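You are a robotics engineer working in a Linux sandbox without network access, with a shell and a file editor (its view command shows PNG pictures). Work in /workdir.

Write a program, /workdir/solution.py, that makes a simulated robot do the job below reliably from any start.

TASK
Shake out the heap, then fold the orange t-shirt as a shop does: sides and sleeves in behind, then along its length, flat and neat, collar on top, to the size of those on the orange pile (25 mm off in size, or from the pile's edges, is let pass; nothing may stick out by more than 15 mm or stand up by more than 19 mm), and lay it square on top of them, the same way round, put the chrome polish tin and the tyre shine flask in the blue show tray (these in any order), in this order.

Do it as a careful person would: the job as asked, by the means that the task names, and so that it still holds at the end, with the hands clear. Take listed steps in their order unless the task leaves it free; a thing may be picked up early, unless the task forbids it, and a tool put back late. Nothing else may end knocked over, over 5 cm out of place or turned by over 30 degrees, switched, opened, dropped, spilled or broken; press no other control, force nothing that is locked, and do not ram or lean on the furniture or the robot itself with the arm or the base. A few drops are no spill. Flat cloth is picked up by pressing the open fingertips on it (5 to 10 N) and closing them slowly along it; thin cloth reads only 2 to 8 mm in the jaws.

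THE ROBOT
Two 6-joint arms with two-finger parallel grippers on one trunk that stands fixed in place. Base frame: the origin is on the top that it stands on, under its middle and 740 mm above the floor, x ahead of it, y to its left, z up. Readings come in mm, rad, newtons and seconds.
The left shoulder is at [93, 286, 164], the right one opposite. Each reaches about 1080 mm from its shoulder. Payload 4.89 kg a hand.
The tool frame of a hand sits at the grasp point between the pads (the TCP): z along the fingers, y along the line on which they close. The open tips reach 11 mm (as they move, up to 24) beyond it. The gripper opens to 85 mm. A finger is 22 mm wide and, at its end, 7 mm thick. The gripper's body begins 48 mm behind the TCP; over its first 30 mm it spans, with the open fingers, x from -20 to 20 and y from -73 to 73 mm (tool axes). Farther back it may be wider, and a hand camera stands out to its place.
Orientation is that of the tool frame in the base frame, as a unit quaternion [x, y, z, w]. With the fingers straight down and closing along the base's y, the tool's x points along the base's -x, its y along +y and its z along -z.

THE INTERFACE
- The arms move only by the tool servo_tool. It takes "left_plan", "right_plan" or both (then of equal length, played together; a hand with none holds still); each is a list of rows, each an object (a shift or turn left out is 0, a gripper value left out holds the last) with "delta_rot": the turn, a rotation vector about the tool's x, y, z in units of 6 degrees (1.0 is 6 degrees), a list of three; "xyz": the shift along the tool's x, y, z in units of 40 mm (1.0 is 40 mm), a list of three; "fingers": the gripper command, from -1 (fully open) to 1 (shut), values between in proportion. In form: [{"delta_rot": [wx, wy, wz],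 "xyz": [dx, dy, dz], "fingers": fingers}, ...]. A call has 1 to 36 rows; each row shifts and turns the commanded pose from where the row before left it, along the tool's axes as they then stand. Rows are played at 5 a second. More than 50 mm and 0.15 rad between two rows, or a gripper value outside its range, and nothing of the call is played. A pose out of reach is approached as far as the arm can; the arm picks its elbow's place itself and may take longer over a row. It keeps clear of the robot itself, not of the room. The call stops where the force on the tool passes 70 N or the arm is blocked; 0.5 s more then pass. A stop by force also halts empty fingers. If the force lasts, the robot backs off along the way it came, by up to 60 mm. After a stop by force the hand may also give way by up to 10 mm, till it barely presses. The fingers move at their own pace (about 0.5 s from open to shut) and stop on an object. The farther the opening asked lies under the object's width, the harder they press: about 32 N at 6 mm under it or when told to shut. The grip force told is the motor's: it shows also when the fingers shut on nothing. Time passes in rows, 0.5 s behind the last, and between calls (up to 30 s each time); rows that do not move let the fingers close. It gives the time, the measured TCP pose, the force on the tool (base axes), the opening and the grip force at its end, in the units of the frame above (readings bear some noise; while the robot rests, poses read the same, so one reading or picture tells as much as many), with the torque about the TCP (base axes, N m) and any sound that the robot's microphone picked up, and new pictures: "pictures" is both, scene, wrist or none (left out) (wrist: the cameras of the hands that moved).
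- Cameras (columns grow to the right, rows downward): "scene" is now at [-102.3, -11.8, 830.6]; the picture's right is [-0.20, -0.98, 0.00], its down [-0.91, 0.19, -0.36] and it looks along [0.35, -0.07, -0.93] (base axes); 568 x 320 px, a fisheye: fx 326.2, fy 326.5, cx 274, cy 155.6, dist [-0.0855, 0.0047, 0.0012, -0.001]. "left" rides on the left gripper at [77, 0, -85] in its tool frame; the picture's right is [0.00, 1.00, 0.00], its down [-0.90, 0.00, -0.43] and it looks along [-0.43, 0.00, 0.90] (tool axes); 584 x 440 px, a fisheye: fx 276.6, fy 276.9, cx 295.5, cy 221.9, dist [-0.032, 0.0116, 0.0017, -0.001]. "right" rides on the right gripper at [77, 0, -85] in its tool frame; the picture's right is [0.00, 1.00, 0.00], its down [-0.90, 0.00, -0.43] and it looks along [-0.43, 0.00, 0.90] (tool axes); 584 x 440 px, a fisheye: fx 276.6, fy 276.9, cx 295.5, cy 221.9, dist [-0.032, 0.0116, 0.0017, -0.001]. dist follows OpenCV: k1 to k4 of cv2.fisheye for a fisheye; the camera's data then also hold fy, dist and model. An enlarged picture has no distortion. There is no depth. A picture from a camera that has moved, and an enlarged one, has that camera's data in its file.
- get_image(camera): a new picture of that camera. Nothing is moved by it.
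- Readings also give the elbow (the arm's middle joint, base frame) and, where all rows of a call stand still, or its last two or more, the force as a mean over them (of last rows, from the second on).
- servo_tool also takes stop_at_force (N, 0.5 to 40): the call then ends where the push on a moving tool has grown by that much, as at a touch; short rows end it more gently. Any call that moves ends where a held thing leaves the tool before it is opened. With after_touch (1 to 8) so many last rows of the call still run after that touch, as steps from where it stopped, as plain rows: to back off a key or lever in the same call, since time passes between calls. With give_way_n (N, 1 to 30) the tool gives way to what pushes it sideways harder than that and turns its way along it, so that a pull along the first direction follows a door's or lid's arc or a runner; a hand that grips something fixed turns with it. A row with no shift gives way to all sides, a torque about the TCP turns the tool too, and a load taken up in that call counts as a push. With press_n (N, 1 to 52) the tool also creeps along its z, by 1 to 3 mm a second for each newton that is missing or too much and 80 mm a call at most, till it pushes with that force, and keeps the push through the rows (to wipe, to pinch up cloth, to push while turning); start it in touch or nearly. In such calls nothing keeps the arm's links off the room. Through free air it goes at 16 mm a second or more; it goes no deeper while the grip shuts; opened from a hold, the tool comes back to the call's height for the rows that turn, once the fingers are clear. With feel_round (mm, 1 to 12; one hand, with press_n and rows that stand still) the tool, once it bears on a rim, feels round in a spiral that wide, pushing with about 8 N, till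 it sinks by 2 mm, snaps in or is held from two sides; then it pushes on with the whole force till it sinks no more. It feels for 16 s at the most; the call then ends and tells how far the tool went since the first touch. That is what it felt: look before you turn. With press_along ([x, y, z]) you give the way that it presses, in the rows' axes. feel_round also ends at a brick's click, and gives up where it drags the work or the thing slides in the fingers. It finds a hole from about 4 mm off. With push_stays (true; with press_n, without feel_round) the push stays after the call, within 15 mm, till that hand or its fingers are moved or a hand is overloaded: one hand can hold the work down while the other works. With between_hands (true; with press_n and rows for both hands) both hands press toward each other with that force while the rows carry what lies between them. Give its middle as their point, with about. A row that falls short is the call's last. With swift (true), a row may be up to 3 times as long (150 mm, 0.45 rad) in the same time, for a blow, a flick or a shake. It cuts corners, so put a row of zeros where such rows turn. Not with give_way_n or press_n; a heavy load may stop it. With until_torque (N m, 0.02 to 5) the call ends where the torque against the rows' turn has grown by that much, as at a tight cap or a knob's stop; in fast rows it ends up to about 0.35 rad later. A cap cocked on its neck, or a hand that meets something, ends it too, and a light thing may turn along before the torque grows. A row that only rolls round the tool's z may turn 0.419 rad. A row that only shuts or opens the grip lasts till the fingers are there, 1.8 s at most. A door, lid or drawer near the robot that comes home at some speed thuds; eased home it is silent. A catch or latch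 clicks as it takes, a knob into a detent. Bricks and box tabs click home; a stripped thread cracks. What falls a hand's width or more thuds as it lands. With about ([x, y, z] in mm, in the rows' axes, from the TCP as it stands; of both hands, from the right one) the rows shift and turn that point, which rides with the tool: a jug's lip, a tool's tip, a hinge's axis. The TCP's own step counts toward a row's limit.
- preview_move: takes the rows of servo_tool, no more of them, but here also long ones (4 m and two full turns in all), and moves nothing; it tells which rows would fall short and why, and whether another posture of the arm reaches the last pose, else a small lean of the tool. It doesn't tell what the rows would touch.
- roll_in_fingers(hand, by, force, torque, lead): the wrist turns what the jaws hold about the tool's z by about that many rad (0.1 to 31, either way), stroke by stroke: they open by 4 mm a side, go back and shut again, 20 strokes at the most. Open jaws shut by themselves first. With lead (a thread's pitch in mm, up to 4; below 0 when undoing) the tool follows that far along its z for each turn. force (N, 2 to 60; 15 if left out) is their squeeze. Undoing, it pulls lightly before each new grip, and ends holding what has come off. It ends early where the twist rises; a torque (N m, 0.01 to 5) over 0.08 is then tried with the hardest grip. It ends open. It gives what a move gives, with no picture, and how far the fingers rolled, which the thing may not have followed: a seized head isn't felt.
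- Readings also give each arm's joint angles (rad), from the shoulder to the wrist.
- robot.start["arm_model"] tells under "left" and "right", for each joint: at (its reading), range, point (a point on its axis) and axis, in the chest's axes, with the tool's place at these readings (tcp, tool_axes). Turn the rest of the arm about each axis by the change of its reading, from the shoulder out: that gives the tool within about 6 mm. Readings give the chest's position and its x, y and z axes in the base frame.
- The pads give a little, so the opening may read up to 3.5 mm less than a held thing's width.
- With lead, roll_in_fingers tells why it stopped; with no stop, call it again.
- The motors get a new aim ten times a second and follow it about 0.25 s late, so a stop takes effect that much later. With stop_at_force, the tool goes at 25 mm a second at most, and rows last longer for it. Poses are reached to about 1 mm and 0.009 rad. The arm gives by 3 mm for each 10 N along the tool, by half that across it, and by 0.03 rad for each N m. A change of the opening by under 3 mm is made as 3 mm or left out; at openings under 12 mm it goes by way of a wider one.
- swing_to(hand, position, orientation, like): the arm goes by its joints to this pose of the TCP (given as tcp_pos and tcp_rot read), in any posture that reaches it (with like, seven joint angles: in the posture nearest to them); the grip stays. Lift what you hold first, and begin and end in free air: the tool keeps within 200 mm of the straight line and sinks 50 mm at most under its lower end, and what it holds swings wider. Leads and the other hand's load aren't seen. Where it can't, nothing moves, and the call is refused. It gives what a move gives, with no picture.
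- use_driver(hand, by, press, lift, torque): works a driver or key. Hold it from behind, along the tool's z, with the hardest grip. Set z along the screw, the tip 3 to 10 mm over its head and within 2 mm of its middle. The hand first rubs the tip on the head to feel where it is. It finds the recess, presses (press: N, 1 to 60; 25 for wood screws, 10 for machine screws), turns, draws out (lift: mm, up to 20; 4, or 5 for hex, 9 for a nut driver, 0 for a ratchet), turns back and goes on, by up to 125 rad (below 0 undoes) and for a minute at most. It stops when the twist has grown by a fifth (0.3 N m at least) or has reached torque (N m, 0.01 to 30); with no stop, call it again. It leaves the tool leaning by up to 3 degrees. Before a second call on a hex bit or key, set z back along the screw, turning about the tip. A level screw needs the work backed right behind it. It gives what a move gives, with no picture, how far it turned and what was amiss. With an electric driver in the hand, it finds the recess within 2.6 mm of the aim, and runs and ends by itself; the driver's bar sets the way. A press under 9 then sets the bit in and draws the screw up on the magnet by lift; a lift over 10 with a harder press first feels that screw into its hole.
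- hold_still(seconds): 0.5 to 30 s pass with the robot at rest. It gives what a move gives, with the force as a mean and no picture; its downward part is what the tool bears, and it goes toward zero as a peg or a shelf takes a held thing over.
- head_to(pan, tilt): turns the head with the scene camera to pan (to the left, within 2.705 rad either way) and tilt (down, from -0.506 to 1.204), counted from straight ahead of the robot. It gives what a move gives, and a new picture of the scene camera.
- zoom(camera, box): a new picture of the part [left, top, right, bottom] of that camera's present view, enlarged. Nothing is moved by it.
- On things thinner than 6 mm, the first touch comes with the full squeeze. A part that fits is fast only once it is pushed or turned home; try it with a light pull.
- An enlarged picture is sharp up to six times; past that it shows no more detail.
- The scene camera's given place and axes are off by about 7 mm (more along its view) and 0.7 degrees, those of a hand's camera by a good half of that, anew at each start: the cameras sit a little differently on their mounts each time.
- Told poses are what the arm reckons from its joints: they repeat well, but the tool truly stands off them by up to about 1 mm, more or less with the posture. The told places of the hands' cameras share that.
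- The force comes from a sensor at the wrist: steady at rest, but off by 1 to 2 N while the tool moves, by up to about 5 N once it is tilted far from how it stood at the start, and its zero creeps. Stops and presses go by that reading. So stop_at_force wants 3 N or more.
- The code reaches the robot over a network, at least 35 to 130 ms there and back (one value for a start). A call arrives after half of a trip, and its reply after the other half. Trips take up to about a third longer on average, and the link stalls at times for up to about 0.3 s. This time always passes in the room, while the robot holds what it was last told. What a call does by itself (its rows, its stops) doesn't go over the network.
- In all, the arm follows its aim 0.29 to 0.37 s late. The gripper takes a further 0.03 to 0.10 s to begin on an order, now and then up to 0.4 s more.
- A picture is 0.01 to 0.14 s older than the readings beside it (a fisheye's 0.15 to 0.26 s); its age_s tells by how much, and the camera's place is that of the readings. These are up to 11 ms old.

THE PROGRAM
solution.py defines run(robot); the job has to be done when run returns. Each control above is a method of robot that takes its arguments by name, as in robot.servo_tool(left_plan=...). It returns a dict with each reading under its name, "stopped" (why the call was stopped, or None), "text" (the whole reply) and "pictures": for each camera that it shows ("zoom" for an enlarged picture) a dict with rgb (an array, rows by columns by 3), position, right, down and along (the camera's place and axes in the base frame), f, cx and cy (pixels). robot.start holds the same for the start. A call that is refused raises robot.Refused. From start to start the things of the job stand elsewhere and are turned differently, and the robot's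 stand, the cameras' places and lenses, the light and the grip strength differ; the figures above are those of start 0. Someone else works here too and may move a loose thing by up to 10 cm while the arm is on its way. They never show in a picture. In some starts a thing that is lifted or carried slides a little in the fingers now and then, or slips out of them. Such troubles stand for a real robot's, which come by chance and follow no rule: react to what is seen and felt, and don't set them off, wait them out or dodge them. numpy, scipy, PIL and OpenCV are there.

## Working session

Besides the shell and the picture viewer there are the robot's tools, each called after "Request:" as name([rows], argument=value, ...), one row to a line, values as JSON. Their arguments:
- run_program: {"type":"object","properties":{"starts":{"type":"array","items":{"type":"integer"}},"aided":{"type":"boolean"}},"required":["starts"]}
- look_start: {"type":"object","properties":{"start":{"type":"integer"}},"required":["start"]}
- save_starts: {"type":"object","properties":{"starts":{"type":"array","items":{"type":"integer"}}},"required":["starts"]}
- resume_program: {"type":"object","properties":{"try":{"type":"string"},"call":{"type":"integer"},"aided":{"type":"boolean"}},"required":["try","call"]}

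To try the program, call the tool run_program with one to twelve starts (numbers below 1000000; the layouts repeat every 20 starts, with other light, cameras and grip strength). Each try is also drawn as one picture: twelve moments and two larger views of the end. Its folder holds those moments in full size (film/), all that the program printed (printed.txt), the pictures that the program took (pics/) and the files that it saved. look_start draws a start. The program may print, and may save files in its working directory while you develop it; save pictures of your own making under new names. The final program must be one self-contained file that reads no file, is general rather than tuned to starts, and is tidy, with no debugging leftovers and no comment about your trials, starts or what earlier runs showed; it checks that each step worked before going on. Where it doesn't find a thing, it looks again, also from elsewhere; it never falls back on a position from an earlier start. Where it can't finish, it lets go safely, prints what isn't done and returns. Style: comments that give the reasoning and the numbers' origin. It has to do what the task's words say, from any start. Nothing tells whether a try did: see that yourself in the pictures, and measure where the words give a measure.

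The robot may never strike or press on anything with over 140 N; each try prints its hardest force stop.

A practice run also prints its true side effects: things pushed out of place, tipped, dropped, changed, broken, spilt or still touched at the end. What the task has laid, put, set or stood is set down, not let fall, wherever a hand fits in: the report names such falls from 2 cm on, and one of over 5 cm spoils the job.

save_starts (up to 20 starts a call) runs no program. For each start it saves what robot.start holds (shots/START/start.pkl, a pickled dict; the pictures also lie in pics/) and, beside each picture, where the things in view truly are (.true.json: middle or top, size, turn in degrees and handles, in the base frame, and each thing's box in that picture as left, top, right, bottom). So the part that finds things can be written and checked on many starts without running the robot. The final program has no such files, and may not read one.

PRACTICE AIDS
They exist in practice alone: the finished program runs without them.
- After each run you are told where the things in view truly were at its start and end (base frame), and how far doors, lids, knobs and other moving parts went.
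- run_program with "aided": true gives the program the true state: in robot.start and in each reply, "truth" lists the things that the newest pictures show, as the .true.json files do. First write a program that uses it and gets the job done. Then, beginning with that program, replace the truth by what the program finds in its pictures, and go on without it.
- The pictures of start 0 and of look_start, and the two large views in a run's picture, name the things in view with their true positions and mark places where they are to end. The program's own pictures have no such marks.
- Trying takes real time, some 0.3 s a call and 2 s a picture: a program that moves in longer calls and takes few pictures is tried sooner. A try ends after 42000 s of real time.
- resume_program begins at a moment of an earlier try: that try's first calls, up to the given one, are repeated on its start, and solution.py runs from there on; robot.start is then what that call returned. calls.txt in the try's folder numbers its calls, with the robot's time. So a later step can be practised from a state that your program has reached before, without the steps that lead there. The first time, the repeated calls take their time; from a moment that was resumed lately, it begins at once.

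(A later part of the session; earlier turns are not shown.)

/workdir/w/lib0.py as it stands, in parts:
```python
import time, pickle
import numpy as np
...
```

Request:
run_program(starts=[0,1,2,3,5,6,9,10,13,16,17,18], aided=true)

```text
start 0: the program ran to its end; ended at 7 s after 6 calls; force stops 0; side effects: none; picture: runs/004_start0/film.png
truly, at the start (base frame, mm): orange t-shirt middle [519.0, 262.0, 44.0], its own corners (two of the hem, then the upper outer ends) [[447.0, 323.0, 4.0], [540.0, 268.0, 2.0], [374.0, 230.0, 12.0], [513.0, 353.0, 1.0]], the middle of its top edge [574.0, 162.0, 5.0], 12% lying open; chrome polish tin middle [289.0, -126.0, 28.0], turned -173.0 degrees; meet tray top [196.0, 72.0, 4.0], turned 42.0 degrees; tyre shine flask middle [300.0, -215.0, 62.0], turned -173.0 degrees; folded orange t-shirt middle [586.0, 616.0, 29.0], turned 45.0 degrees; folded orange t-shirt middle [594.0, 616.0, 10.0], turned 42.0 degrees; polish board middle [295.0, -170.0, 5.0], turned -173.0 degrees
truly, at the end (base frame, mm): orange t-shirt middle [519.0, 262.0, 44.0], its own corners (two of the hem, then the upper outer ends) [[447.0, 323.0, 4.0], [540.0, 268.0, 2.0], [374.0, 230.0, 12.0], [513.0, 353.0, 1.0]], the middle of its top edge [574.0, 162.0, 5.0], 12% lying open; chrome polish tin middle [289.0, -126.0, 28.0], turned -173.0 degrees; meet tray top [196.0, 72.0, 4.0], turned 42.0 degrees; tyre shine flask middle [300.0, -215.0, 62.0], turned -173.0 degrees
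begin 1798843077.8354442 2
  1 servo_tool survey         wall   3.9 t=1.5 L[430 330 620] w85.2 F[0.3, 0.0, -0.3] R[ 330 -131  500] w85.2 F[-0.7, -0.2, 0.0] 
      T [[447.0, 323.0, 4.0], [540.0, 268.0, 2.0], [374.0, 230.0, 12.0], [513.0, 353.0, 1.0]] [574.0, 162.0, 5.0] 0.12 144.0
  2 servo_tool pile           wall   2.4 t=2.9 L[560 559 449] w85.2 F[0.0, 0.2, -0.7] R[ 330 -130  500] w85.2 F[0.2, -0.1, -0.6] 
      T [[447.0, 323.0, 4.0], [540.0, 268.0, 2.0], [374.0, 230.0, 12.0], [513.0, 353.0, 1.0]] [574.0, 162.0, 5.0] 0.12 144.0
  3 zoom                      wall   0.9 t=None L[560 559 449] w85.2 F[0.0, 0.2, -0.7] R[ 330 -130  500] w85.2 F[0.2, -0.1, -0.6] 
      T [[447.0, 323.0, 4.0], [540.0, 268.0, 2.0], [374.0, 230.0, 12.0], [513.0, 353.0, 1.0]] [574.0, 162.0, 5.0] 0.12 144.0
  4 servo_tool aside          wall   2.3 t=5.2 L[ 51 900 450] w85.2 F[0.4, 0.1, -0.1] R[ 330 -130  500] w85.2 F[-0.1, 0.4, 0.5] 
      T [[447.0, 323.0, 4.0], [540.0, 268.0, 2.0], [374.0, 230.0, 12.0], [513.0, 353.0, 1.0]] [574.0, 162.0, 5.0] 0.12 144.0
  5 head_to                   wall   3.1 t=6.7 L[ 51 900 450] w85.2 F[0.5, -0.1, -0.5] R[ 330 -130  500] w85.2 F[0.0, 0.2, 0.6] 
      T [[447.0, 323.0, 4.0], [540.0, 268.0, 2.0], [374.0, 230.0, 12.0], [513.0, 353.0, 1.0]] [574.0, 162.0, 5.0] 0.12 144.0
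  6 zoom                      wall   1.4 t=None L[ 51 900 450] w85.2 F[0.5, -0.1, -0.5] R[ 330 -130  500] w85.2 F[0.0, 0.2, 0.6] 
      T [[447.0, 323.0, 4.0], [540.0, 268.0, 2.0], [374.0, 230.0, 12.0], [513.0, 353.0, 1.0]] [574.0, 162.0, 5.0] 0.12 144.0
end 1798843091.8437452

start 1: the program ran to its end; ended at 7 s after 6 calls; force stops 0; side effects: none; picture: runs/004_start1/film.png
truly, at the start (base frame, mm): orange t-shirt middle [590.0, 262.0, 44.0], its own corners (two of the hem, then the upper outer ends) [[518.0, 323.0, 4.0], [611.0, 268.0, 2.0], [444.0, 230.0, 12.0], [583.0, 353.0, 1.0]], the middle of its top edge [645.0, 162.0, 5.0], 12% lying open; chrome polish tin middle [396.0, -99.0, 28.0], turned -179.0 degrees; meet tray top [226.0, 59.0, 4.0], turned 45.0 degrees; tyre shine flask middle [397.0, -189.0, 62.0], turned -179.0 degrees; polish board middle [396.0, -144.0, 5.0], turned -179.0 degrees; folded orange t-shirt middle [649.0, 654.0, 29.0], turned 59.0 degrees
truly, at the end (base frame, mm): orange t-shirt middle [590.0, 262.0, 44.0], its own corners (two of the hem, then the upper outer ends) [[518.0, 323.0, 4.0], [611.0, 268.0, 2.0], [444.0, 230.0, 12.0], [583.0, 353.0, 1.0]], the middle of its top edge [645.0, 162.0, 5.0], 12% lying open; chrome polish tin middle [396.0, -99.0, 28.0], turned -179.0 degrees; meet tray top [226.0, 59.0, 4.0], turned 45.0 degrees; tyre shine flask middle [397.0, -189.0, 62.0], turned -179.0 degrees
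begin 1798843016.3086162 2
  1 servo_tool survey         wall   4.2 t=1.5 L[430 330 620] w85.3 F[-0.3, -0.1, 0.4] R[ 330 -130  500] w85.3 F[0.4, 0.5, 0.4] 
      T [[518.0, 323.0, 4.0], [611.0, 268.0, 2.0], [444.0, 230.0, 12.0], [583.0, 353.0, 1.0]] [645.0, 162.0, 5.0] 0.12 144.0
  2 servo_tool pile           wall   4.0 t=3.6 L[561 560 450] w85.3 F[-0.4, -0.2, 0.0] R[ 330 -130  500] w85.3 F[0.3, 0.3, 0.6] 
      T [[518.0, 323.0, 4.0], [611.0, 268.0, 2.0], [444.0, 230.0, 12.0], [583.0, 353.0, 1.0]] [645.0, 162.0, 5.0] 0.12 144.0
  3 zoom                      wall   1.6 t=None L[561 560 450] w85.3 F[-0.4, -0.2, 0.0] R[ 330 -130  500] w85.3 F[0.3, 0.3, 0.6] 
      T [[518.0, 323.0, 4.0], [611.0, 268.0, 2.0], [444.0, 230.0, 12.0], [583.0, 353.0, 1.0]] [645.0, 162.0, 5.0] 0.12 144.0
  4 servo_tool aside          wall   3.0 t=5.9 L[ 49 899 450] w85.3 F[0.1, 1.0, 0.1] R[ 330 -129  500] w85.3 F[0.2, 0.2, 0.0] 
      T [[518.0, 323.0, 4.0], [611.0, 268.0, 2.0], [444.0, 230.0, 12.0], [583.0, 353.0, 1.0]] [645.0, 162.0, 5.0] 0.12 144.0
  5 head_to                   wall   3.2 t=7.0 L[ 49 899 450] w85.3 F[0.1, 0.3, 0.3] R[ 330 -129  500] w85.3 F[0.0, 0.4, 0.0] 
      T [[518.0, 323.0, 4.0], [611.0, 268.0, 2.0], [444.0, 230.0, 12.0], [583.0, 353.0, 1.0]] [645.0, 162.0, 5.0] 0.12 144.0
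  6 zoom                      wall   1.6 t=None L[ 49 899 450] w85.3 F[0.1, 0.3, 0.3] R[ 330 -129  500] w85.3 F[0.0, 0.4, 0.0] 
      T [[518.0, 323.0, 4.0], [611.0, 268.0, 2.0], [444.0, 230.0, 12.0], [583.0, 353.0, 1.0]] [645.0, 162.0, 5.0] 0.12 144.0
end 1798843033.893548

start 2: the program ran to its end; ended at 7 s after 6 calls; force stops 0; side effects: none; picture: runs/004_start2/film.png
truly, at the start (base frame, mm): orange t-shirt middle [590.0, 262.0, 44.0], its own corners (two of the hem, then the upper outer ends) [[518.0, 323.0, 4.0], [611.0, 268.0, 2.0], [444.0, 230.0, 12.0], [583.0, 353.0, 1.0]], the middle of its top edge [645.0, 162.0, 5.0], 12% lying open; chrome polish tin middle [373.0, -91.0, 28.0], turned -140.0 degrees; meet tray top [221.0, 37.0, 4.0], turned 14.0 degrees; tyre shine flask middle [431.0, -160.0, 62.0], turned -140.0 degrees; polish board middle [402.0, -125.0, 5.0], turned -140.0 degrees
truly, at the end (base frame, mm): orange t-shirt middle [590.0, 262.0, 44.0], its own corners (two of the hem, then the upper outer ends) [[518.0, 323.0, 4.0], [611.0, 268.0, 2.0], [444.0, 230.0, 12.0], [583.0, 353.0, 1.0]], the middle of its top edge [645.0, 162.0, 5.0], 12% lying open; chrome polish tin middle [373.0, -91.0, 28.0], turned -140.0 degrees; meet tray top [221.0, 37.0, 4.0], turned 14.0 degrees; tyre shine flask middle [431.0, -160.0, 62.0], turned -140.0 degrees
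begin 1798843089.4259155 2
  1 servo_tool survey         wall   3.9 t=1.5 L[429 330 620] w85.1 F[-0.1, 0.0, -1.1] R[ 330 -130  500] w85.1 F[0.4, -0.3, 0.0] 
      T [[518.0, 323.0, 4.0], [611.0, 268.0, 2.0], [444.0, 230.0, 12.0], [583.0, 353.0, 1.0]] [645.0, 162.0, 5.0] 0.12 144.0
  2 servo_tool pile           wall   2.4 t=3.1 L[560 560 450] w85.1 F[-0.3, -0.4, -0.2] R[ 330 -130  500] w85.1 F[0.8, -0.1, 0.3] 
      T [[518.0, 323.0, 4.0], [611.0, 268.0, 2.0], [444.0, 230.0, 12.0], [583.0, 353.0, 1.0]] [645.0, 162.0, 5.0] 0.12 144.0
  3 zoom                      wall   1.2 t=None L[560 560 450] w85.1 F[-0.3, -0.4, -0.2] R[ 330 -130  500] w85.1 F[0.8, -0.1, 0.3] 
      T [[518.0, 323.0, 4.0], [611.0, 268.0, 2.0], [444.0, 230.0, 12.0], [583.0, 353.0, 1.0]] [645.0, 162.0, 5.0] 0.12 144.0
  4 servo_tool aside          wall   2.1 t=5.5 L[ 51 901 448] w85.1 F[-0.2, 0.1, -0.5] R[ 330 -130  500] w85.1 F[0.3, -0.1, 0.1] 
      T [[518.0, 323.0, 4.0], [611.0, 268.0, 2.0], [444.0, 230.0, 12.0], [583.0, 353.0, 1.0]] [645.0, 162.0, 5.0] 0.12 144.0
  5 head_to                   wall   2.7 t=6.8 L[ 52 901 448] w85.1 F[0.3, -0.3, -0.3] R[ 330 -131  500] w85.1 F[0.5, -0.1, 0.0] 
      T [[518.0, 323.0, 4.0], [611.0, 268.0, 2.0], [444.0, 230.0, 12.0], [583.0, 353.0, 1.0]] [645.0, 162.0, 5.0] 0.12 144.0
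  6 zoom                      wall   1.2 t=None L[ 52 901 448] w85.1 F[0.3, -0.3, -0.3] R[ 330 -131  500] w85.1 F[0.5, -0.1, 0.0] 
      T [[518.0, 323.0, 4.0], [611.0, 268.0, 2.0], [444.0, 230.0, 12.0], [583.0, 353.0, 1.0]] [645.0, 162.0, 5.0] 0.12 144.0
end 1798843103.0272694

start 3: the program ran to its end; ended at 9 s after 6 calls; force stops 0; side effects: none; picture: runs/004_start3/film.png
truly, at the start (base frame, mm): orange t-shirt middle [519.0, 333.0, 44.0], its own corners (two of the hem, then the upper outer ends) [[447.0, 393.0, 4.0], [540.0, 338.0, 2.0], [374.0, 301.0, 12.0], [513.0, 424.0, 1.0]], the middle of its top edge [574.0, 233.0, 5.0], 12% lying open; chrome polish tin middle [368.0, 18.0, 28.0], turned 176.0 degrees; meet tray top [174.0, 84.0, 4.0], turned 45.0 degrees; tyre shine flask middle [362.0, -72.0, 62.0], turned 176.0 degrees; polish board middle [365.0, -27.0, 5.0], turned 176.0 degrees; folded orange t-shirt middle [616.0, 715.0, 29.0], turned 44.0 degrees; folded orange t-shirt middle [624.0, 715.0, 10.0], turned 41.0 degrees
truly, at the end (base frame, mm): orange t-shirt middle [519.0, 333.0, 44.0], its own corners (two of the hem, then the upper outer ends) [[447.0, 393.0, 4.0], [540.0, 338.0, 2.0], [374.0, 301.0, 12.0], [513.0, 424.0, 1.0]], the middle of its top edge [574.0, 233.0, 5.0], 12% lying open; chrome polish tin middle [368.0, 18.0, 28.0], turned 176.0 degrees; meet tray top [174.0, 84.0, 4.0], turned 45.0 degrees; tyre shine flask middle [362.0, -72.0, 62.0], turned 176.0 degrees
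begin 1798843016.4196968 2
  1 servo_tool survey         wall   4.7 t=2.3 L[431 331 620] w85.3 F[-0.4, 0.1, -0.1] R[ 331 -130  500] w85.3 F[-0.8, 0.1, 0.2] 
      T [[447.0, 393.0, 4.0], [540.0, 338.0, 2.0], [374.0, 301.0, 12.0], [513.0, 424.0, 1.0]] [574.0, 233.0, 5.0] 0.12 144.0
  2 servo_tool pile           wall   4.1 t=4.4 L[559 559 450] w85.3 F[0.1, 0.7, -0.1] R[ 331 -130  500] w85.3 F[-0.5, 1.0, -0.2] 
      T [[447.0, 393.0, 4.0], [540.0, 338.0, 2.0], [374.0, 301.0, 12.0], [513.0, 424.0, 1.0]] [574.0, 233.0, 5.0] 0.12 144.0
  3 zoom                      wall   1.3 t=None L[559 559 450] w85.3 F[0.1, 0.7, -0.1] R[ 331 -130  500] w85.3 F[-0.5, 1.0, -0.2] 
      T [[447.0, 393.0, 4.0], [540.0, 338.0, 2.0], [374.0, 301.0, 12.0], [513.0, 424.0, 1.0]] [574.0, 233.0, 5.0] 0.12 144.0
  4 servo_tool aside          wall   3.1 t=7.5 L[ 51 902 450] w85.3 F[0.4, 0.6, 0.1] R[ 331 -129  500] w85.3 F[-0.4, 0.2, -1.0] 
      T [[447.0, 393.0, 4.0], [540.0, 338.0, 2.0], [374.0, 301.0, 12.0], [513.0, 424.0, 1.0]] [574.0, 233.0, 5.0] 0.12 144.0
  5 head_to                   wall   3.7 t=8.7 L[ 51 902 450] w85.3 F[-0.3, 0.4, 0.3] R[ 331 -129  500] w85.3 F[-0.4, 0.3, -0.9] 
      T [[447.0, 393.0, 4.0], [540.0, 338.0, 2.0], [374.0, 301.0, 12.0], [513.0, 424.0, 1.0]] [574.0, 233.0, 5.0] 0.12 144.0
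  6 zoom                      wall   1.5 t=None L[ 51 902 450] w85.3 F[-0.3, 0.4, 0.3] R[ 331 -129  500] w85.3 F[-0.4, 0.3, -0.9] 
      T [[447.0, 393.0, 4.0], [540.0, 338.0, 2.0], [374.0, 301.0, 12.0], [513.0, 424.0, 1.0]] [574.0, 233.0, 5.0] 0.12 144.0
end 1798843034.9417772

start 5: the program ran to its end; ended at 8 s after 6 calls; force stops 0; side effects: none; picture: runs/004_start5/film.png
truly, at the start (base frame, mm): orange t-shirt middle [590.0, 262.0, 44.0], its own corners (two of the hem, then the upper outer ends) [[518.0, 323.0, 4.0], [611.0, 268.0, 2.0], [444.0, 230.0, 12.0], [583.0, 353.0, 1.0]], the middle of its top edge [645.0, 162.0, 5.0], 12% lying open; chrome polish tin middle [451.0, -154.0, 28.0], turned 103.0 degrees; meet tray top [237.0, 10.0, 4.0], turned 59.0 degrees; tyre shine flask middle [363.0, -175.0, 62.0], turned 103.0 degrees; polish board middle [407.0, -164.0, 5.0], turned 103.0 degrees
truly, at the end (base frame, mm): orange t-shirt middle [590.0, 262.0, 44.0], its own corners (two of the hem, then the upper outer ends) [[518.0, 323.0, 4.0], [611.0, 268.0, 2.0], [444.0, 230.0, 12.0], [583.0, 353.0, 1.0]], the middle of its top edge [645.0, 162.0, 5.0], 12% lying open; chrome polish tin middle [451.0, -154.0, 28.0], turned 103.0 degrees; meet tray top [237.0, 10.0, 4.0], turned 59.0 degrees; tyre shine flask middle [363.0, -175.0, 62.0], turned 103.0 degrees
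begin 1798843016.4412203 2
  1 servo_tool survey         wall   4.7 t=1.7 L[430 330 620] w85.1 F[0.0, -0.1, -0.8] R[ 330 -130  500] w85.1 F[-0.3, -0.4, 0.0] 
      T [[518.0, 323.0, 4.0], [611.0, 268.0, 2.0], [444.0, 230.0, 12.0], [583.0, 353.0, 1.0]] [645.0, 162.0, 5.0] 0.12 144.0
  2 servo_tool pile           wall   3.5 t=3.1 L[558 560 448] w85.1 F[-0.8, -0.5, -0.2] R[ 330 -130  500] w85.1 F[-0.1, -0.1, -0.2] 
      T [[518.0, 323.0, 4.0], [611.0, 268.0, 2.0], [444.0, 230.0, 12.0], [583.0, 353.0, 1.0]] [645.0, 162.0, 5.0] 0.12 144.0
  3 zoom                      wall   1.5 t=None L[558 560 448] w85.1 F[-0.8, -0.5, -0.2] R[ 330 -130  500] w85.1 F[-0.1, -0.1, -0.2] 
      T [[518.0, 323.0, 4.0], [611.0, 268.0, 2.0], [444.0, 230.0, 12.0], [583.0, 353.0, 1.0]] [645.0, 162.0, 5.0] 0.12 144.0
  4 servo_tool aside          wall   3.2 t=6.2 L[ 51 900 453] w85.1 F[-0.7, 0.0, 0.0] R[ 330 -130  500] w85.1 F[-0.4, -0.4, 0.2] 
      T [[518.0, 323.0, 4.0], [611.0, 268.0, 2.0], [444.0, 230.0, 12.0], [583.0, 353.0, 1.0]] [645.0, 162.0, 5.0] 0.12 144.0
  5 head_to                   wall   3.6 t=7.7 L[ 52 900 453] w85.1 F[-0.4, 0.4, -0.2] R[ 330 -130  500] w85.1 F[-0.3, -0.3, 0.2] 
      T [[518.0, 323.0, 4.0], [611.0, 268.0, 2.0], [444.0, 230.0, 12.0], [583.0, 353.0, 1.0]] [645.0, 162.0, 5.0] 0.12 144.0
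  6 zoom                      wall   1.3 t=None L[ 52 900 453] w85.1 F[-0.4, 0.4, -0.2] R[ 330 -130  500] w85.1 F[-0.3, -0.3, 0.2] 
      T [[518.0, 323.0, 4.0], [611.0, 268.0, 2.0], [444.0, 230.0, 12.0], [583.0, 353.0, 1.0]] [645.0, 162.0, 5.0] 0.12 144.0
end 1798843034.1775956

start 6: the program ran to its end; ended at 6 s after 6 calls; force stops 0; side effects: none; picture: runs/004_start6/film.png
truly, at the start (base frame, mm): orange t-shirt middle [570.0, 218.0, 44.0], its own corners (two of the hem, then the upper outer ends) [[642.0, 158.0, 4.0], [549.0, 213.0, 2.0], [715.0, 250.0, 12.0], [576.0, 128.0, 1.0]], the middle of its top edge [515.0, 318.0, 5.0], 12% lying open; chrome polish tin middle [407.0, -196.0, 28.0], turned 41.0 degrees; meet tray top [224.0, 68.0, 4.0], turned 18.0 degrees; tyre shine flask middle [348.0, -128.0, 62.0], turned 41.0 degrees; polish board middle [378.0, -162.0, 5.0], turned 41.0 degrees
truly, at the end (base frame, mm): orange t-shirt middle [570.0, 218.0, 44.0], its own corners (two of the hem, then the upper outer ends) [[642.0, 158.0, 4.0], [549.0, 213.0, 2.0], [715.0, 250.0, 12.0], [576.0, 128.0, 1.0]], the middle of its top edge [515.0, 318.0, 5.0], 12% lying open; chrome polish tin middle [407.0, -196.0, 28.0], turned 41.0 degrees; meet tray top [224.0, 68.0, 4.0], turned 18.0 degrees; tyre shine flask middle [348.0, -128.0, 62.0], turned 41.0 degrees
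begin 1798843016.5390608 2
  1 servo_tool survey         wall   3.9 t=1.4 L[430 330 620] w85.2 F[-0.4, -0.3, -0.3] R[ 329 -130  500] w85.2 F[0.2, 0.1, -0.2] 
      T [[642.0, 158.0, 4.0], [549.0, 213.0, 2.0], [715.0, 250.0, 12.0], [576.0, 128.0, 1.0]] [515.0, 318.0, 5.0] 0.12 144.0
  2 servo_tool pile           wall   2.7 t=2.7 L[560 560 450] w85.2 F[-0.2, -0.6, -0.7] R[ 329 -130  500] w85.2 F[0.2, -0.2, -0.1] 
      T [[642.0, 158.0, 4.0], [549.0, 213.0, 2.0], [715.0, 250.0, 12.0], [576.0, 128.0, 1.0]] [515.0, 318.0, 5.0] 0.12 144.0
  3 zoom                      wall   1.8 t=None L[560 560 450] w85.2 F[-0.2, -0.6, -0.7] R[ 329 -130  500] w85.2 F[0.2, -0.2, -0.1] 
      T [[642.0, 158.0, 4.0], [549.0, 213.0, 2.0], [715.0, 250.0, 12.0], [576.0, 128.0, 1.0]] [515.0, 318.0, 5.0] 0.12 144.0
  4 servo_tool aside          wall   2.3 t=5.0 L[ 50 900 450] w85.2 F[-0.1, -0.4, -0.3] R[ 329 -130  500] w85.2 F[0.4, 0.1, 0.0] 
      T [[642.0, 158.0, 4.0], [549.0, 213.0, 2.0], [715.0, 250.0, 12.0], [576.0, 128.0, 1.0]] [515.0, 318.0, 5.0] 0.12 144.0
  5 head_to                   wall   3.8 t=6.3 L[ 51 900 450] w85.2 F[0.4, 0.0, -0.4] R[ 329 -130  500] w85.2 F[0.4, 0.0, 0.3] 
      T [[642.0, 158.0, 4.0], [549.0, 213.0, 2.0], [715.0, 250.0, 12.0], [576.0, 128.0, 1.0]] [515.0, 318.0, 5.0] 0.12 144.0
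  6 zoom                      wall   1.7 t=None L[ 51 900 450] w85.2 F[0.4, 0.0, -0.4] R[ 329 -130  500] w85.2 F[0.4, 0.0, 0.3] 
      T [[642.0, 158.0, 4.0], [549.0, 213.0, 2.0], [715.0, 250.0, 12.0], [576.0, 128.0, 1.0]] [515.0, 318.0, 5.0] 0.12 144.0
end 1798843032.695607

start 9: the program ran to its end; ended at 7 s after 6 calls; force stops 0; side effects: none; picture: runs/004_start9/film.png
truly, at the start (base frame, mm): orange t-shirt middle [570.0, 218.0, 44.0], its own corners (two of the hem, then the upper outer ends) [[642.0, 158.0, 4.0], [549.0, 213.0, 2.0], [715.0, 250.0, 12.0], [576.0, 128.0, 1.0]], the middle of its top edge [515.0, 318.0, 5.0], 12% lying open; chrome polish tin middle [365.0, -172.0, 28.0], turned -23.0 degrees; meet tray top [238.0, 81.0, 4.0], turned 42.0 degrees; tyre shine flask middle [400.0, -89.0, 62.0], turned -23.0 degrees; polish board middle [383.0, -130.0, 5.0], turned -23.0 degrees
truly, at the end (base frame, mm): orange t-shirt middle [570.0, 218.0, 44.0], its own corners (two of the hem, then the upper outer ends) [[642.0, 158.0, 4.0], [549.0, 213.0, 2.0], [715.0, 250.0, 12.0], [576.0, 128.0, 1.0]], the middle of its top edge [515.0, 318.0, 5.0], 12% lying open; chrome polish tin middle [365.0, -172.0, 28.0], turned -23.0 degrees; meet tray top [238.0, 81.0, 4.0], turned 42.0 degrees; tyre shine flask middle [400.0, -89.0, 62.0], turned -23.0 degrees
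begin 1798843074.083617 2
  1 servo_tool survey         wall   3.7 t=1.3 L[429 330 620] w85.2 F[0.5, 0.2, 0.5] R[ 330 -130  500] w85.2 F[0.5, -0.1, 0.4] 
      T [[642.0, 158.0, 4.0], [549.0, 213.0, 2.0], [715.0, 250.0, 12.0], [576.0, 128.0, 1.0]] [515.0, 318.0, 5.0] 0.12 144.0
  2 servo_tool pile           wall   2.5 t=2.8 L[559 560 449] w85.2 F[0.7, -0.2, 0.1] R[ 330 -130  500] w85.2 F[0.3, 0.4, 0.0] 
      T [[642.0, 158.0, 4.0], [549.0, 213.0, 2.0], [715.0, 250.0, 12.0], [576.0, 128.0, 1.0]] [515.0, 318.0, 5.0] 0.12 144.0
  3 zoom                      wall   1.3 t=None L[559 560 449] w85.2 F[0.7, -0.2, 0.1] R[ 330 -130  500] w85.2 F[0.3, 0.4, 0.0] 
      T [[642.0, 158.0, 4.0], [549.0, 213.0, 2.0], [715.0, 250.0, 12.0], [576.0, 128.0, 1.0]] [515.0, 318.0, 5.0] 0.12 144.0
  4 servo_tool aside          wall   2.9 t=6.0 L[ 53 900 450] w85.2 F[0.3, -0.1, -0.1] R[ 330 -130  500] w85.2 F[0.3, 0.5, 0.0] 
      T [[642.0, 158.0, 4.0], [549.0, 213.0, 2.0], [715.0, 250.0, 12.0], [576.0, 128.0, 1.0]] [515.0, 318.0, 5.0] 0.12 144.0
  5 head_to                   wall   2.5 t=7.1 L[ 53 900 450] w85.2 F[0.2, -0.1, -0.1] R[ 330 -130  500] w85.2 F[-0.1, 0.4, 0.5] 
      T [[642.0, 158.0, 4.0], [549.0, 213.0, 2.0], [715.0, 250.0, 12.0], [576.0, 128.0, 1.0]] [515.0, 318.0, 5.0] 0.12 144.0
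  6 zoom                      wall   1.2 t=None L[ 53 900 450] w85.2 F[0.2, -0.1, -0.1] R[ 330 -130  500] w85.2 F[-0.1, 0.4, 0.5] 
      T [[642.0, 158.0, 4.0], [549.0, 213.0, 2.0], [715.0, 250.0, 12.0], [576.0, 128.0, 1.0]] [515.0, 318.0, 5.0] 0.12 144.0
end 1798843088.1123781

start 10: the program ran to its end; ended at 7 s after 6 calls; force stops 0; side effects: none; picture: runs/004_start10/film.png
truly, at the start (base frame, mm): orange t-shirt middle [519.0, 191.0, 44.0], its own corners (two of the hem, then the upper outer ends) [[447.0, 252.0, 4.0], [540.0, 197.0, 2.0], [374.0, 159.0, 12.0], [513.0, 282.0, 1.0]], the middle of its top edge [574.0, 92.0, 5.0], 12% lying open; chrome polish tin middle [411.0, -146.0, 28.0], turned 149.0 degrees; meet tray top [209.0, -14.0, 4.0], turned 31.0 degrees; tyre shine flask middle [364.0, -222.0, 62.0], turned 149.0 degrees; polish board middle [387.0, -184.0, 5.0], turned 149.0 degrees
truly, at the end (base frame, mm): orange t-shirt middle [519.0, 191.0, 44.0], its own corners (two of the hem, then the upper outer ends) [[447.0, 252.0, 4.0], [540.0, 197.0, 2.0], [374.0, 159.0, 12.0], [513.0, 282.0, 1.0]], the middle of its top edge [574.0, 92.0, 5.0], 12% lying open; chrome polish tin middle [411.0, -146.0, 28.0], turned 149.0 degrees; meet tray top [209.0, -14.0, 4.0], turned 31.0 degrees; tyre shine flask middle [364.0, -222.0, 62.0], turned 149.0 degrees
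begin 1798843015.212032 2
  1 servo_tool survey         wall   3.9 t=1.4 L[429 330 620] w85.1 F[0.1, -0.1, 0.3] R[ 330 -130  500] w85.1 F[-0.2, -0.2, 0.0] 
      T [[447.0, 252.0, 4.0], [540.0, 197.0, 2.0], [374.0, 159.0, 12.0], [513.0, 282.0, 1.0]] [574.0, 92.0, 5.0] 0.12 144.0
  2 servo_tool pile           wall   3.7 t=3.6 L[559 561 450] w85.1 F[-0.3, -0.3, -0.2] R[ 330 -129  500] w85.1 F[0.1, -0.4, 0.2] 
      T [[447.0, 252.0, 4.0], [540.0, 197.0, 2.0], [374.0, 159.0, 12.0], [513.0, 282.0, 1.0]] [574.0, 92.0, 5.0] 0.12 144.0
  3 zoom                      wall   1.9 t=None L[559 561 450] w85.1 F[-0.3, -0.3, -0.2] R[ 330 -129  500] w85.1 F[0.1, -0.4, 0.2] 
      T [[447.0, 252.0, 4.0], [540.0, 197.0, 2.0], [374.0, 159.0, 12.0], [513.0, 282.0, 1.0]] [574.0, 92.0, 5.0] 0.12 144.0
  4 servo_tool aside          wall   2.5 t=5.9 L[ 50 900 448] w85.1 F[0.5, 0.3, -0.2] R[ 330 -129  500] w85.1 F[0.3, 0.0, -0.2] 
      T [[447.0, 252.0, 4.0], [540.0, 197.0, 2.0], [374.0, 159.0, 12.0], [513.0, 282.0, 1.0]] [574.0, 92.0, 5.0] 0.12 144.0
  5 head_to                   wall   3.4 t=7.3 L[ 51 900 448] w85.1 F[0.4, 0.3, -0.3] R[ 330 -130  500] w85.1 F[0.2, 0.3, -0.1] 
      T [[447.0, 252.0, 4.0], [540.0, 197.0, 2.0], [374.0, 159.0, 12.0], [513.0, 282.0, 1.0]] [574.0, 92.0, 5.0] 0.12 144.0
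  6 zoom                      wall   1.5 t=None L[ 51 900 448] w85.1 F[0.4, 0.3, -0.3] R[ 330 -130  500] w85.1 F[0.2, 0.3, -0.1] 
      T [[447.0, 252.0, 4.0], [540.0, 197.0, 2.0], [374.0, 159.0, 12.0], [513.0, 282.0, 1.0]] [574.0, 92.0, 5.0] 0.12 144.0
end 1798843032.119594

start 13: the program ran to its end; ended at 8 s after 6 calls; force stops 0; side effects: none; picture: runs/004_start13/film.png
truly, at the start (base frame, mm): orange t-shirt middle [590.0, 262.0, 44.0], its own corners (two of the hem, then the upper outer ends) [[518.0, 323.0, 4.0], [611.0, 268.0, 2.0], [444.0, 230.0, 12.0], [583.0, 353.0, 1.0]], the middle of its top edge [645.0, 162.0, 5.0], 12% lying open; chrome polish tin middle [337.0, -89.0, 28.0], turned -129.0 degrees; meet tray top [246.0, 53.0, 4.0], turned 21.0 degrees; tyre shine flask middle [407.0, -146.0, 62.0], turned -129.0 degrees; polish board middle [372.0, -117.0, 5.0], turned -129.0 degrees; folded orange t-shirt middle [650.0, 647.0, 29.0], turned 38.0 degrees; folded orange t-shirt middle [658.0, 646.0, 10.0], turned 35.0 degrees
truly, at the end (base frame, mm): orange t-shirt middle [590.0, 262.0, 44.0], its own corners (two of the hem, then the upper outer ends) [[518.0, 323.0, 4.0], [611.0, 268.0, 2.0], [444.0, 230.0, 12.0], [583.0, 353.0, 1.0]], the middle of its top edge [645.0, 162.0, 5.0], 12% lying open; chrome polish tin middle [337.0, -89.0, 28.0], turned -129.0 degrees; meet tray top [246.0, 53.0, 4.0], turned 21.0 degrees; tyre shine flask middle [407.0, -146.0, 62.0], turned -129.0 degrees
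begin 1798843085.5665617 2
  1 servo_tool survey         wall   3.6 t=1.4 L[430 330 621] w85.1 F[0.1, 0.5, 0.2] R[ 330 -130  500] w85.1 F[0.5, 0.0, 0.1] 
      T [[518.0, 323.0, 4.0], [611.0, 268.0, 2.0], [444.0, 230.0, 12.0], [583.0, 353.0, 1.0]] [645.0, 162.0, 5.0] 0.12 144.0
  2 servo_tool pile           wall   2.7 t=3.0 L[559 560 448] w85.1 F[0.1, -0.3, 0.3] R[ 330 -130  500] w85.1 F[0.5, 0.1, 0.0] 
      T [[518.0, 323.0, 4.0], [611.0, 268.0, 2.0], [444.0, 230.0, 12.0], [583.0, 353.0, 1.0]] [645.0, 162.0, 5.0] 0.12 144.0
  3 zoom                      wall   1.2 t=None L[559 560 448] w85.1 F[0.1, -0.3, 0.3] R[ 330 -130  500] w85.1 F[0.5, 0.1, 0.0] 
      T [[518.0, 323.0, 4.0], [611.0, 268.0, 2.0], [444.0, 230.0, 12.0], [583.0, 353.0, 1.0]] [645.0, 162.0, 5.0] 0.12 144.0
  4 servo_tool aside          wall   2.2 t=5.5 L[ 50 899 452] w85.1 F[0.3, -0.1, 0.4] R[ 330 -130  500] w85.1 F[-0.2, -0.3, 0.3] 
      T [[518.0, 323.0, 4.0], [611.0, 268.0, 2.0], [444.0, 230.0, 12.0], [583.0, 353.0, 1.0]] [645.0, 162.0, 5.0] 0.12 144.0
  5 head_to                   wall   3.2 t=7.2 L[ 50 899 452] w85.1 F[0.2, -0.1, 0.0] R[ 330 -130  500] w85.1 F[0.0, -0.2, 0.5] 
      T [[518.0, 323.0, 4.0], [611.0, 268.0, 2.0], [444.0, 230.0, 12.0], [583.0, 353.0, 1.0]] [645.0, 162.0, 5.0] 0.12 144.0
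  6 zoom                      wall   1.1 t=None L[ 50 899 452] w85.1 F[0.2, -0.1, 0.0] R[ 330 -130  500] w85.1 F[0.0, -0.2, 0.5] 
      T [[518.0, 323.0, 4.0], [611.0, 268.0, 2.0], [444.0, 230.0, 12.0], [583.0, 353.0, 1.0]] [645.0, 162.0, 5.0] 0.12 144.0
end 1798843099.628128

start 16: the program ran to its end; ended at 8 s after 6 calls; force stops 0; side effects: none; picture: runs/004_start16/film.png
truly, at the start (base frame, mm): orange t-shirt middle [535.0, 183.0, 44.0], its own corners (two of the hem, then the upper outer ends) [[606.0, 123.0, 4.0], [514.0, 178.0, 2.0], [680.0, 215.0, 12.0], [541.0, 92.0, 1.0]], the middle of its top edge [479.0, 283.0, 5.0], 12% lying open; chrome polish tin middle [286.0, -194.0, 28.0], turned -49.0 degrees; meet tray top [207.0, 24.0, 4.0], turned 82.0 degrees; tyre shine flask middle [354.0, -134.0, 62.0], turned -49.0 degrees; polish board middle [320.0, -164.0, 5.0], turned -49.0 degrees; folded orange t-shirt middle [619.0, 606.0, 29.0], turned 49.0 degrees
truly, at the end (base frame, mm): orange t-shirt middle [535.0, 183.0, 44.0], its own corners (two of the hem, then the upper outer ends) [[606.0, 123.0, 4.0], [514.0, 178.0, 2.0], [680.0, 215.0, 12.0], [541.0, 92.0, 1.0]], the middle of its top edge [479.0, 283.0, 5.0], 12% lying open; chrome polish tin middle [286.0, -194.0, 28.0], turned -49.0 degrees; meet tray top [207.0, 24.0, 4.0], turned 82.0 degrees; tyre shine flask middle [354.0, -134.0, 62.0], turned -49.0 degrees
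begin 1798843078.3679297 2
  1 servo_tool survey         wall   4.2 t=2.3 L[430 330 620] w85.1 F[-1.3, 0.6, 0.8] R[ 331 -130  500] w85.1 F[-0.1, 0.0, -0.2] 
      T [[606.0, 123.0, 4.0], [514.0, 178.0, 2.0], [680.0, 215.0, 12.0], [541.0, 92.0, 1.0]] [479.0, 283.0, 5.0] 0.12 144.0
  2 servo_tool pile           wall   2.3 t=3.8 L[559 560 449] w85.1 F[0.1, -0.5, 0.1] R[ 331 -130  500] w85.1 F[-0.3, 0.3, -0.2] 
      T [[606.0, 123.0, 4.0], [514.0, 178.0, 2.0], [680.0, 215.0, 12.0], [541.0, 92.0, 1.0]] [479.0, 283.0, 5.0] 0.12 144.0
  3 zoom                      wall   1.0 t=None L[559 560 449] w85.1 F[0.1, -0.5, 0.1] R[ 331 -130  500] w85.1 F[-0.3, 0.3, -0.2] 
      T [[606.0, 123.0, 4.0], [514.0, 178.0, 2.0], [680.0, 215.0, 12.0], [541.0, 92.0, 1.0]] [479.0, 283.0, 5.0] 0.12 144.0
  4 servo_tool aside          wall   3.1 t=6.9 L[ 51 900 450] w85.1 F[0.1, -0.2, 0.8] R[ 331 -129  500] w85.1 F[0.0, 0.3, -0.3] 
      T [[606.0, 123.0, 4.0], [514.0, 178.0, 2.0], [680.0, 215.0, 12.0], [541.0, 92.0, 1.0]] [479.0, 283.0, 5.0] 0.12 144.0
  5 head_to                   wall   3.0 t=8.2 L[ 51 900 450] w85.1 F[0.0, -0.4, 0.6] R[ 331 -130  500] w85.1 F[-0.2, 0.4, -0.3] 
      T [[606.0, 123.0, 4.0], [514.0, 178.0, 2.0], [680.0, 215.0, 12.0], [541.0, 92.0, 1.0]] [479.0, 283.0, 5.0] 0.12 144.0
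  6 zoom                      wall   1.3 t=None L[ 51 900 450] w85.1 F[0.0, -0.4, 0.6] R[ 331 -130  500] w85.1 F[-0.2, 0.4, -0.3] 
      T [[606.0, 123.0, 4.0], [514.0, 178.0, 2.0], [680.0, 215.0, 12.0], [541.0, 92.0, 1.0]] [479.0, 283.0, 5.0] 0.12 144.0
end 1798843093.2298074

start 17: the program ran to its end; ended at 7 s after 6 calls; force stops 0; side effects: none; picture: runs/004_start17/film.png
truly, at the start (base frame, mm): orange t-shirt middle [519.0, 191.0, 44.0], its own corners (two of the hem, then the upper outer ends) [[447.0, 252.0, 4.0], [540.0, 197.0, 2.0], [374.0, 159.0, 12.0], [513.0, 282.0, 1.0]], the middle of its top edge [574.0, 92.0, 5.0], 12% lying open; chrome polish tin middle [410.0, -127.0, 28.0], turned 136.0 degrees; meet tray top [188.0, -66.0, 4.0], turned 77.0 degrees; tyre shine flask middle [348.0, -193.0, 62.0], turned 136.0 degrees; polish board middle [379.0, -160.0, 5.0], turned 136.0 degrees
truly, at the end (base frame, mm): orange t-shirt middle [519.0, 191.0, 44.0], its own corners (two of the hem, then the upper outer ends) [[447.0, 252.0, 4.0], [540.0, 197.0, 2.0], [374.0, 159.0, 12.0], [513.0, 282.0, 1.0]], the middle of its top edge [574.0, 92.0, 5.0], 12% lying open; chrome polish tin middle [410.0, -127.0, 28.0], turned 136.0 degrees; meet tray top [188.0, -66.0, 4.0], turned 77.0 degrees; tyre shine flask middle [348.0, -193.0, 62.0], turned 136.0 degrees
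begin 1798843017.110683 2
  1 servo_tool survey         wall   4.3 t=1.6 L[430 330 620] w85.2 F[0.4, 0.0, -0.5] R[ 330 -130  500] w85.2 F[-0.1, -0.1, -0.1] 
      T [[447.0, 252.0, 4.0], [540.0, 197.0, 2.0], [374.0, 159.0, 12.0], [513.0, 282.0, 1.0]] [574.0, 92.0, 5.0] 0.12 144.0
  2 servo_tool pile           wall   3.3 t=2.9 L[560 561 451] w85.2 F[0.0, -0.3, 0.5] R[ 330 -130  499] w85.2 F[0.0, 0.2, -0.1] 
      T [[447.0, 252.0, 4.0], [540.0, 197.0, 2.0], [374.0, 159.0, 12.0], [513.0, 282.0, 1.0]] [574.0, 92.0, 5.0] 0.12 144.0
  3 zoom                      wall   1.5 t=None L[560 561 451] w85.2 F[0.0, -0.3, 0.5] R[ 330 -130  499] w85.2 F[0.0, 0.2, -0.1] 
      T [[447.0, 252.0, 4.0], [540.0, 197.0, 2.0], [374.0, 159.0, 12.0], [513.0, 282.0, 1.0]] [574.0, 92.0, 5.0] 0.12 144.0
  4 servo_tool aside          wall   2.3 t=5.3 L[ 48 897 449] w85.2 F[-0.2, 0.2, -0.6] R[ 330 -130  499] w85.2 F[-0.1, -0.2, 0.1] 
      T [[447.0, 252.0, 4.0], [540.0, 197.0, 2.0], [374.0, 159.0, 12.0], [513.0, 282.0, 1.0]] [574.0, 92.0, 5.0] 0.12 144.0
  5 head_to                   wall   3.8 t=6.6 L[ 49 898 449] w85.2 F[-0.2, -0.4, -0.1] R[ 330 -130  499] w85.2 F[0.4, -0.4, -0.2] 
      T [[447.0, 252.0, 4.0], [540.0, 197.0, 2.0], [374.0, 159.0, 12.0], [513.0, 282.0, 1.0]] [574.0, 92.0, 5.0] 0.12 144.0
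  6 zoom                      wall   1.7 t=None L[ 49 898 449] w85.2 F[-0.2, -0.4, -0.1] R[ 330 -130  499] w85.2 F[0.4, -0.4, -0.2] 
      T [[447.0, 252.0, 4.0], [540.0, 197.0, 2.0], [374.0, 159.0, 12.0], [513.0, 282.0, 1.0]] [574.0, 92.0, 5.0] 0.12 144.0
end 1798843033.8707

start 18: the program ran to its end; ended at 7 s after 6 calls; force stops 0; side effects: none; picture: runs/004_start18/film.png
truly, at the start (base frame, mm): orange t-shirt middle [570.0, 218.0, 44.0], its own corners (two of the hem, then the upper outer ends) [[642.0, 158.0, 4.0], [549.0, 213.0, 2.0], [715.0, 250.0, 12.0], [576.0, 128.0, 1.0]], the middle of its top edge [515.0, 318.0, 5.0], 12% lying open; chrome polish tin middle [434.0, -20.0, 28.0], turned 130.0 degrees; meet tray top [225.0, 40.0, 4.0], turned 72.0 degrees; tyre shine flask middle [365.0, -78.0, 62.0], turned 130.0 degrees; polish board middle [400.0, -49.0, 5.0], turned 130.0 degrees; folded orange t-shirt middle [650.0, 645.0, 29.0], turned 28.0 degrees; folded orange t-shirt middle [658.0, 643.0, 10.0], turned 26.0 degrees
truly, at the end (base frame, mm): orange t-shirt middle [570.0, 218.0, 44.0], its own corners (two of the hem, then the upper outer ends) [[642.0, 158.0, 4.0], [549.0, 213.0, 2.0], [715.0, 250.0, 12.0], [576.0, 128.0, 1.0]], the middle of its top edge [515.0, 318.0, 5.0], 12% lying open; chrome polish tin middle [434.0, -20.0, 28.0], turned 130.0 degrees; meet tray top [225.0, 40.0, 4.0], turned 72.0 degrees; tyre shine flask middle [365.0, -78.0, 62.0], turned 130.0 degrees
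begin 1798843077.8736148 2
  1 servo_tool survey         wall   3.8 t=1.4 L[430 330 620] w85.2 F[-0.8, 0.3, 0.3] R[ 330 -130  500] w85.2 F[0.0, 0.4, 0.0] 
      T [[642.0, 158.0, 4.0], [549.0, 213.0, 2.0], [715.0, 250.0, 12.0], [576.0, 128.0, 1.0]] [515.0, 318.0, 5.0] 0.12 144.0
  2 servo_tool pile           wall   2.9 t=3.5 L[560 560 451] w85.2 F[-1.0, -0.4, 0.4] R[ 330 -130  500] w85.2 F[0.2, -0.5, 0.0] 
      T [[642.0, 158.0, 4.0], [549.0, 213.0, 2.0], [715.0, 250.0, 12.0], [576.0, 128.0, 1.0]] [515.0, 318.0, 5.0] 0.12 144.0
  3 zoom                      wall   0.9 t=None L[560 560 451] w85.2 F[-1.0, -0.4, 0.4] R[ 330 -130  500] w85.2 F[0.2, -0.5, 0.0] 
      T [[642.0, 158.0, 4.0], [549.0, 213.0, 2.0], [715.0, 250.0, 12.0], [576.0, 128.0, 1.0]] [515.0, 318.0, 5.0] 0.12 144.0
  4 servo_tool aside          wall   2.2 t=5.8 L[ 49 898 449] w85.2 F[-0.8, -0.3, 0.1] R[ 330 -130  500] w85.2 F[0.1, 0.0, 0.3] 
      T [[642.0, 158.0, 4.0], [549.0, 213.0, 2.0], [715.0, 250.0, 12.0], [576.0, 128.0, 1.0]] [515.0, 318.0, 5.0] 0.12 144.0
  5 head_to                   wall   3.0 t=7.4 L[ 49 898 449] w85.2 F[-0.6, -0.1, -0.1] R[ 330 -130  500] w85.2 F[0.0, 0.0, 0.0] 
      T [[642.0, 158.0, 4.0], [549.0, 213.0, 2.0], [715.0, 250.0, 12.0], [576.0, 128.0, 1.0]] [515.0, 318.0, 5.0] 0.12 144.0
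  6 zoom                      wall   1.3 t=None L[ 49 898 449] w85.2 F[-0.6, -0.1, -0.1] R[ 330 -130  500] w85.2 F[0.0, 0.0, 0.0] 
      T [[642.0, 158.0, 4.0], [549.0, 213.0, 2.0], [715.0, 250.0, 12.0], [576.0, 128.0, 1.0]] [515.0, 318.0, 5.0] 0.12 144.0
end 1798843091.9659512
```

```bash
cd /workdir
sed -i "s/^import time, pickle/import time, pickle\n_LOG=open('log.txt','w')\ndef print(*a,**k):\n    _LOG.write(' '.join(str(x) for x in a)+'\\\\n'); _LOG.flush()/" w/lib0.py; head -6 w/lib0.py; ls runs/004_start1 runs/004_start1/pics | tr '\n' ' '; cd w; python3 -c "
from geo import *
import glob
d='../runs/004_start1/pics/'
a=[cv2.imread(f) for f in sorted(glob.glob(d+'*.png'))[3:]]
print([x.shape for x in a])
W=np.zeros((1400,1760,3),np.uint8);x=y=0;h=0
for im in a:
    if x+im.shape[1]>1760: x=0;y+=h;h=0
    W[y:y+im.shape[0],x:x+im.shape[1]]=im; x+=im.shape[1]; h=max(h,im.shape[0])
cv2.imwrite('t.png',W[:y+h])
"; cat ../runs/004_start1/pics/003*.json
```

```text
import time, pickle
_LOG=open('log.txt','w')
def print(*a,**k):
    _LOG.write(' '.join(str(x) for x in a)+'\n'); _LOG.flush()
import numpy as np
import cv2
runs/004_start1: calls.txt film film.png log.pkl pics printed.txt solution.py  runs/004_start1/pics: 000_left.json 000_left.png 000_right.json 000_right.png 000_scene.json 000_scene.png 001_left.json 001_left.png 001_right.json 001_right.png 002_left.json 002_left.png 003_zoom.json 003_zoom.png 006_scene.json 006_scene.png 007_zoom.json 007_zoom.png [(440, 584, 3), (440, 584, 3), (440, 584, 3), (584, 584, 3), (320, 568, 3), (568, 568, 3)]
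{"position": [507.6, 505.4, 534.5], "right": [-0.7063, 0.7079, -0.0002], "down": [0.6397, 0.6383, 0.4283], "along": [0.3033, 0.3023, -0.9037], "f": 389.5, "cx": 290.5, "cy": 433.7, "age_s": 0.178}
```

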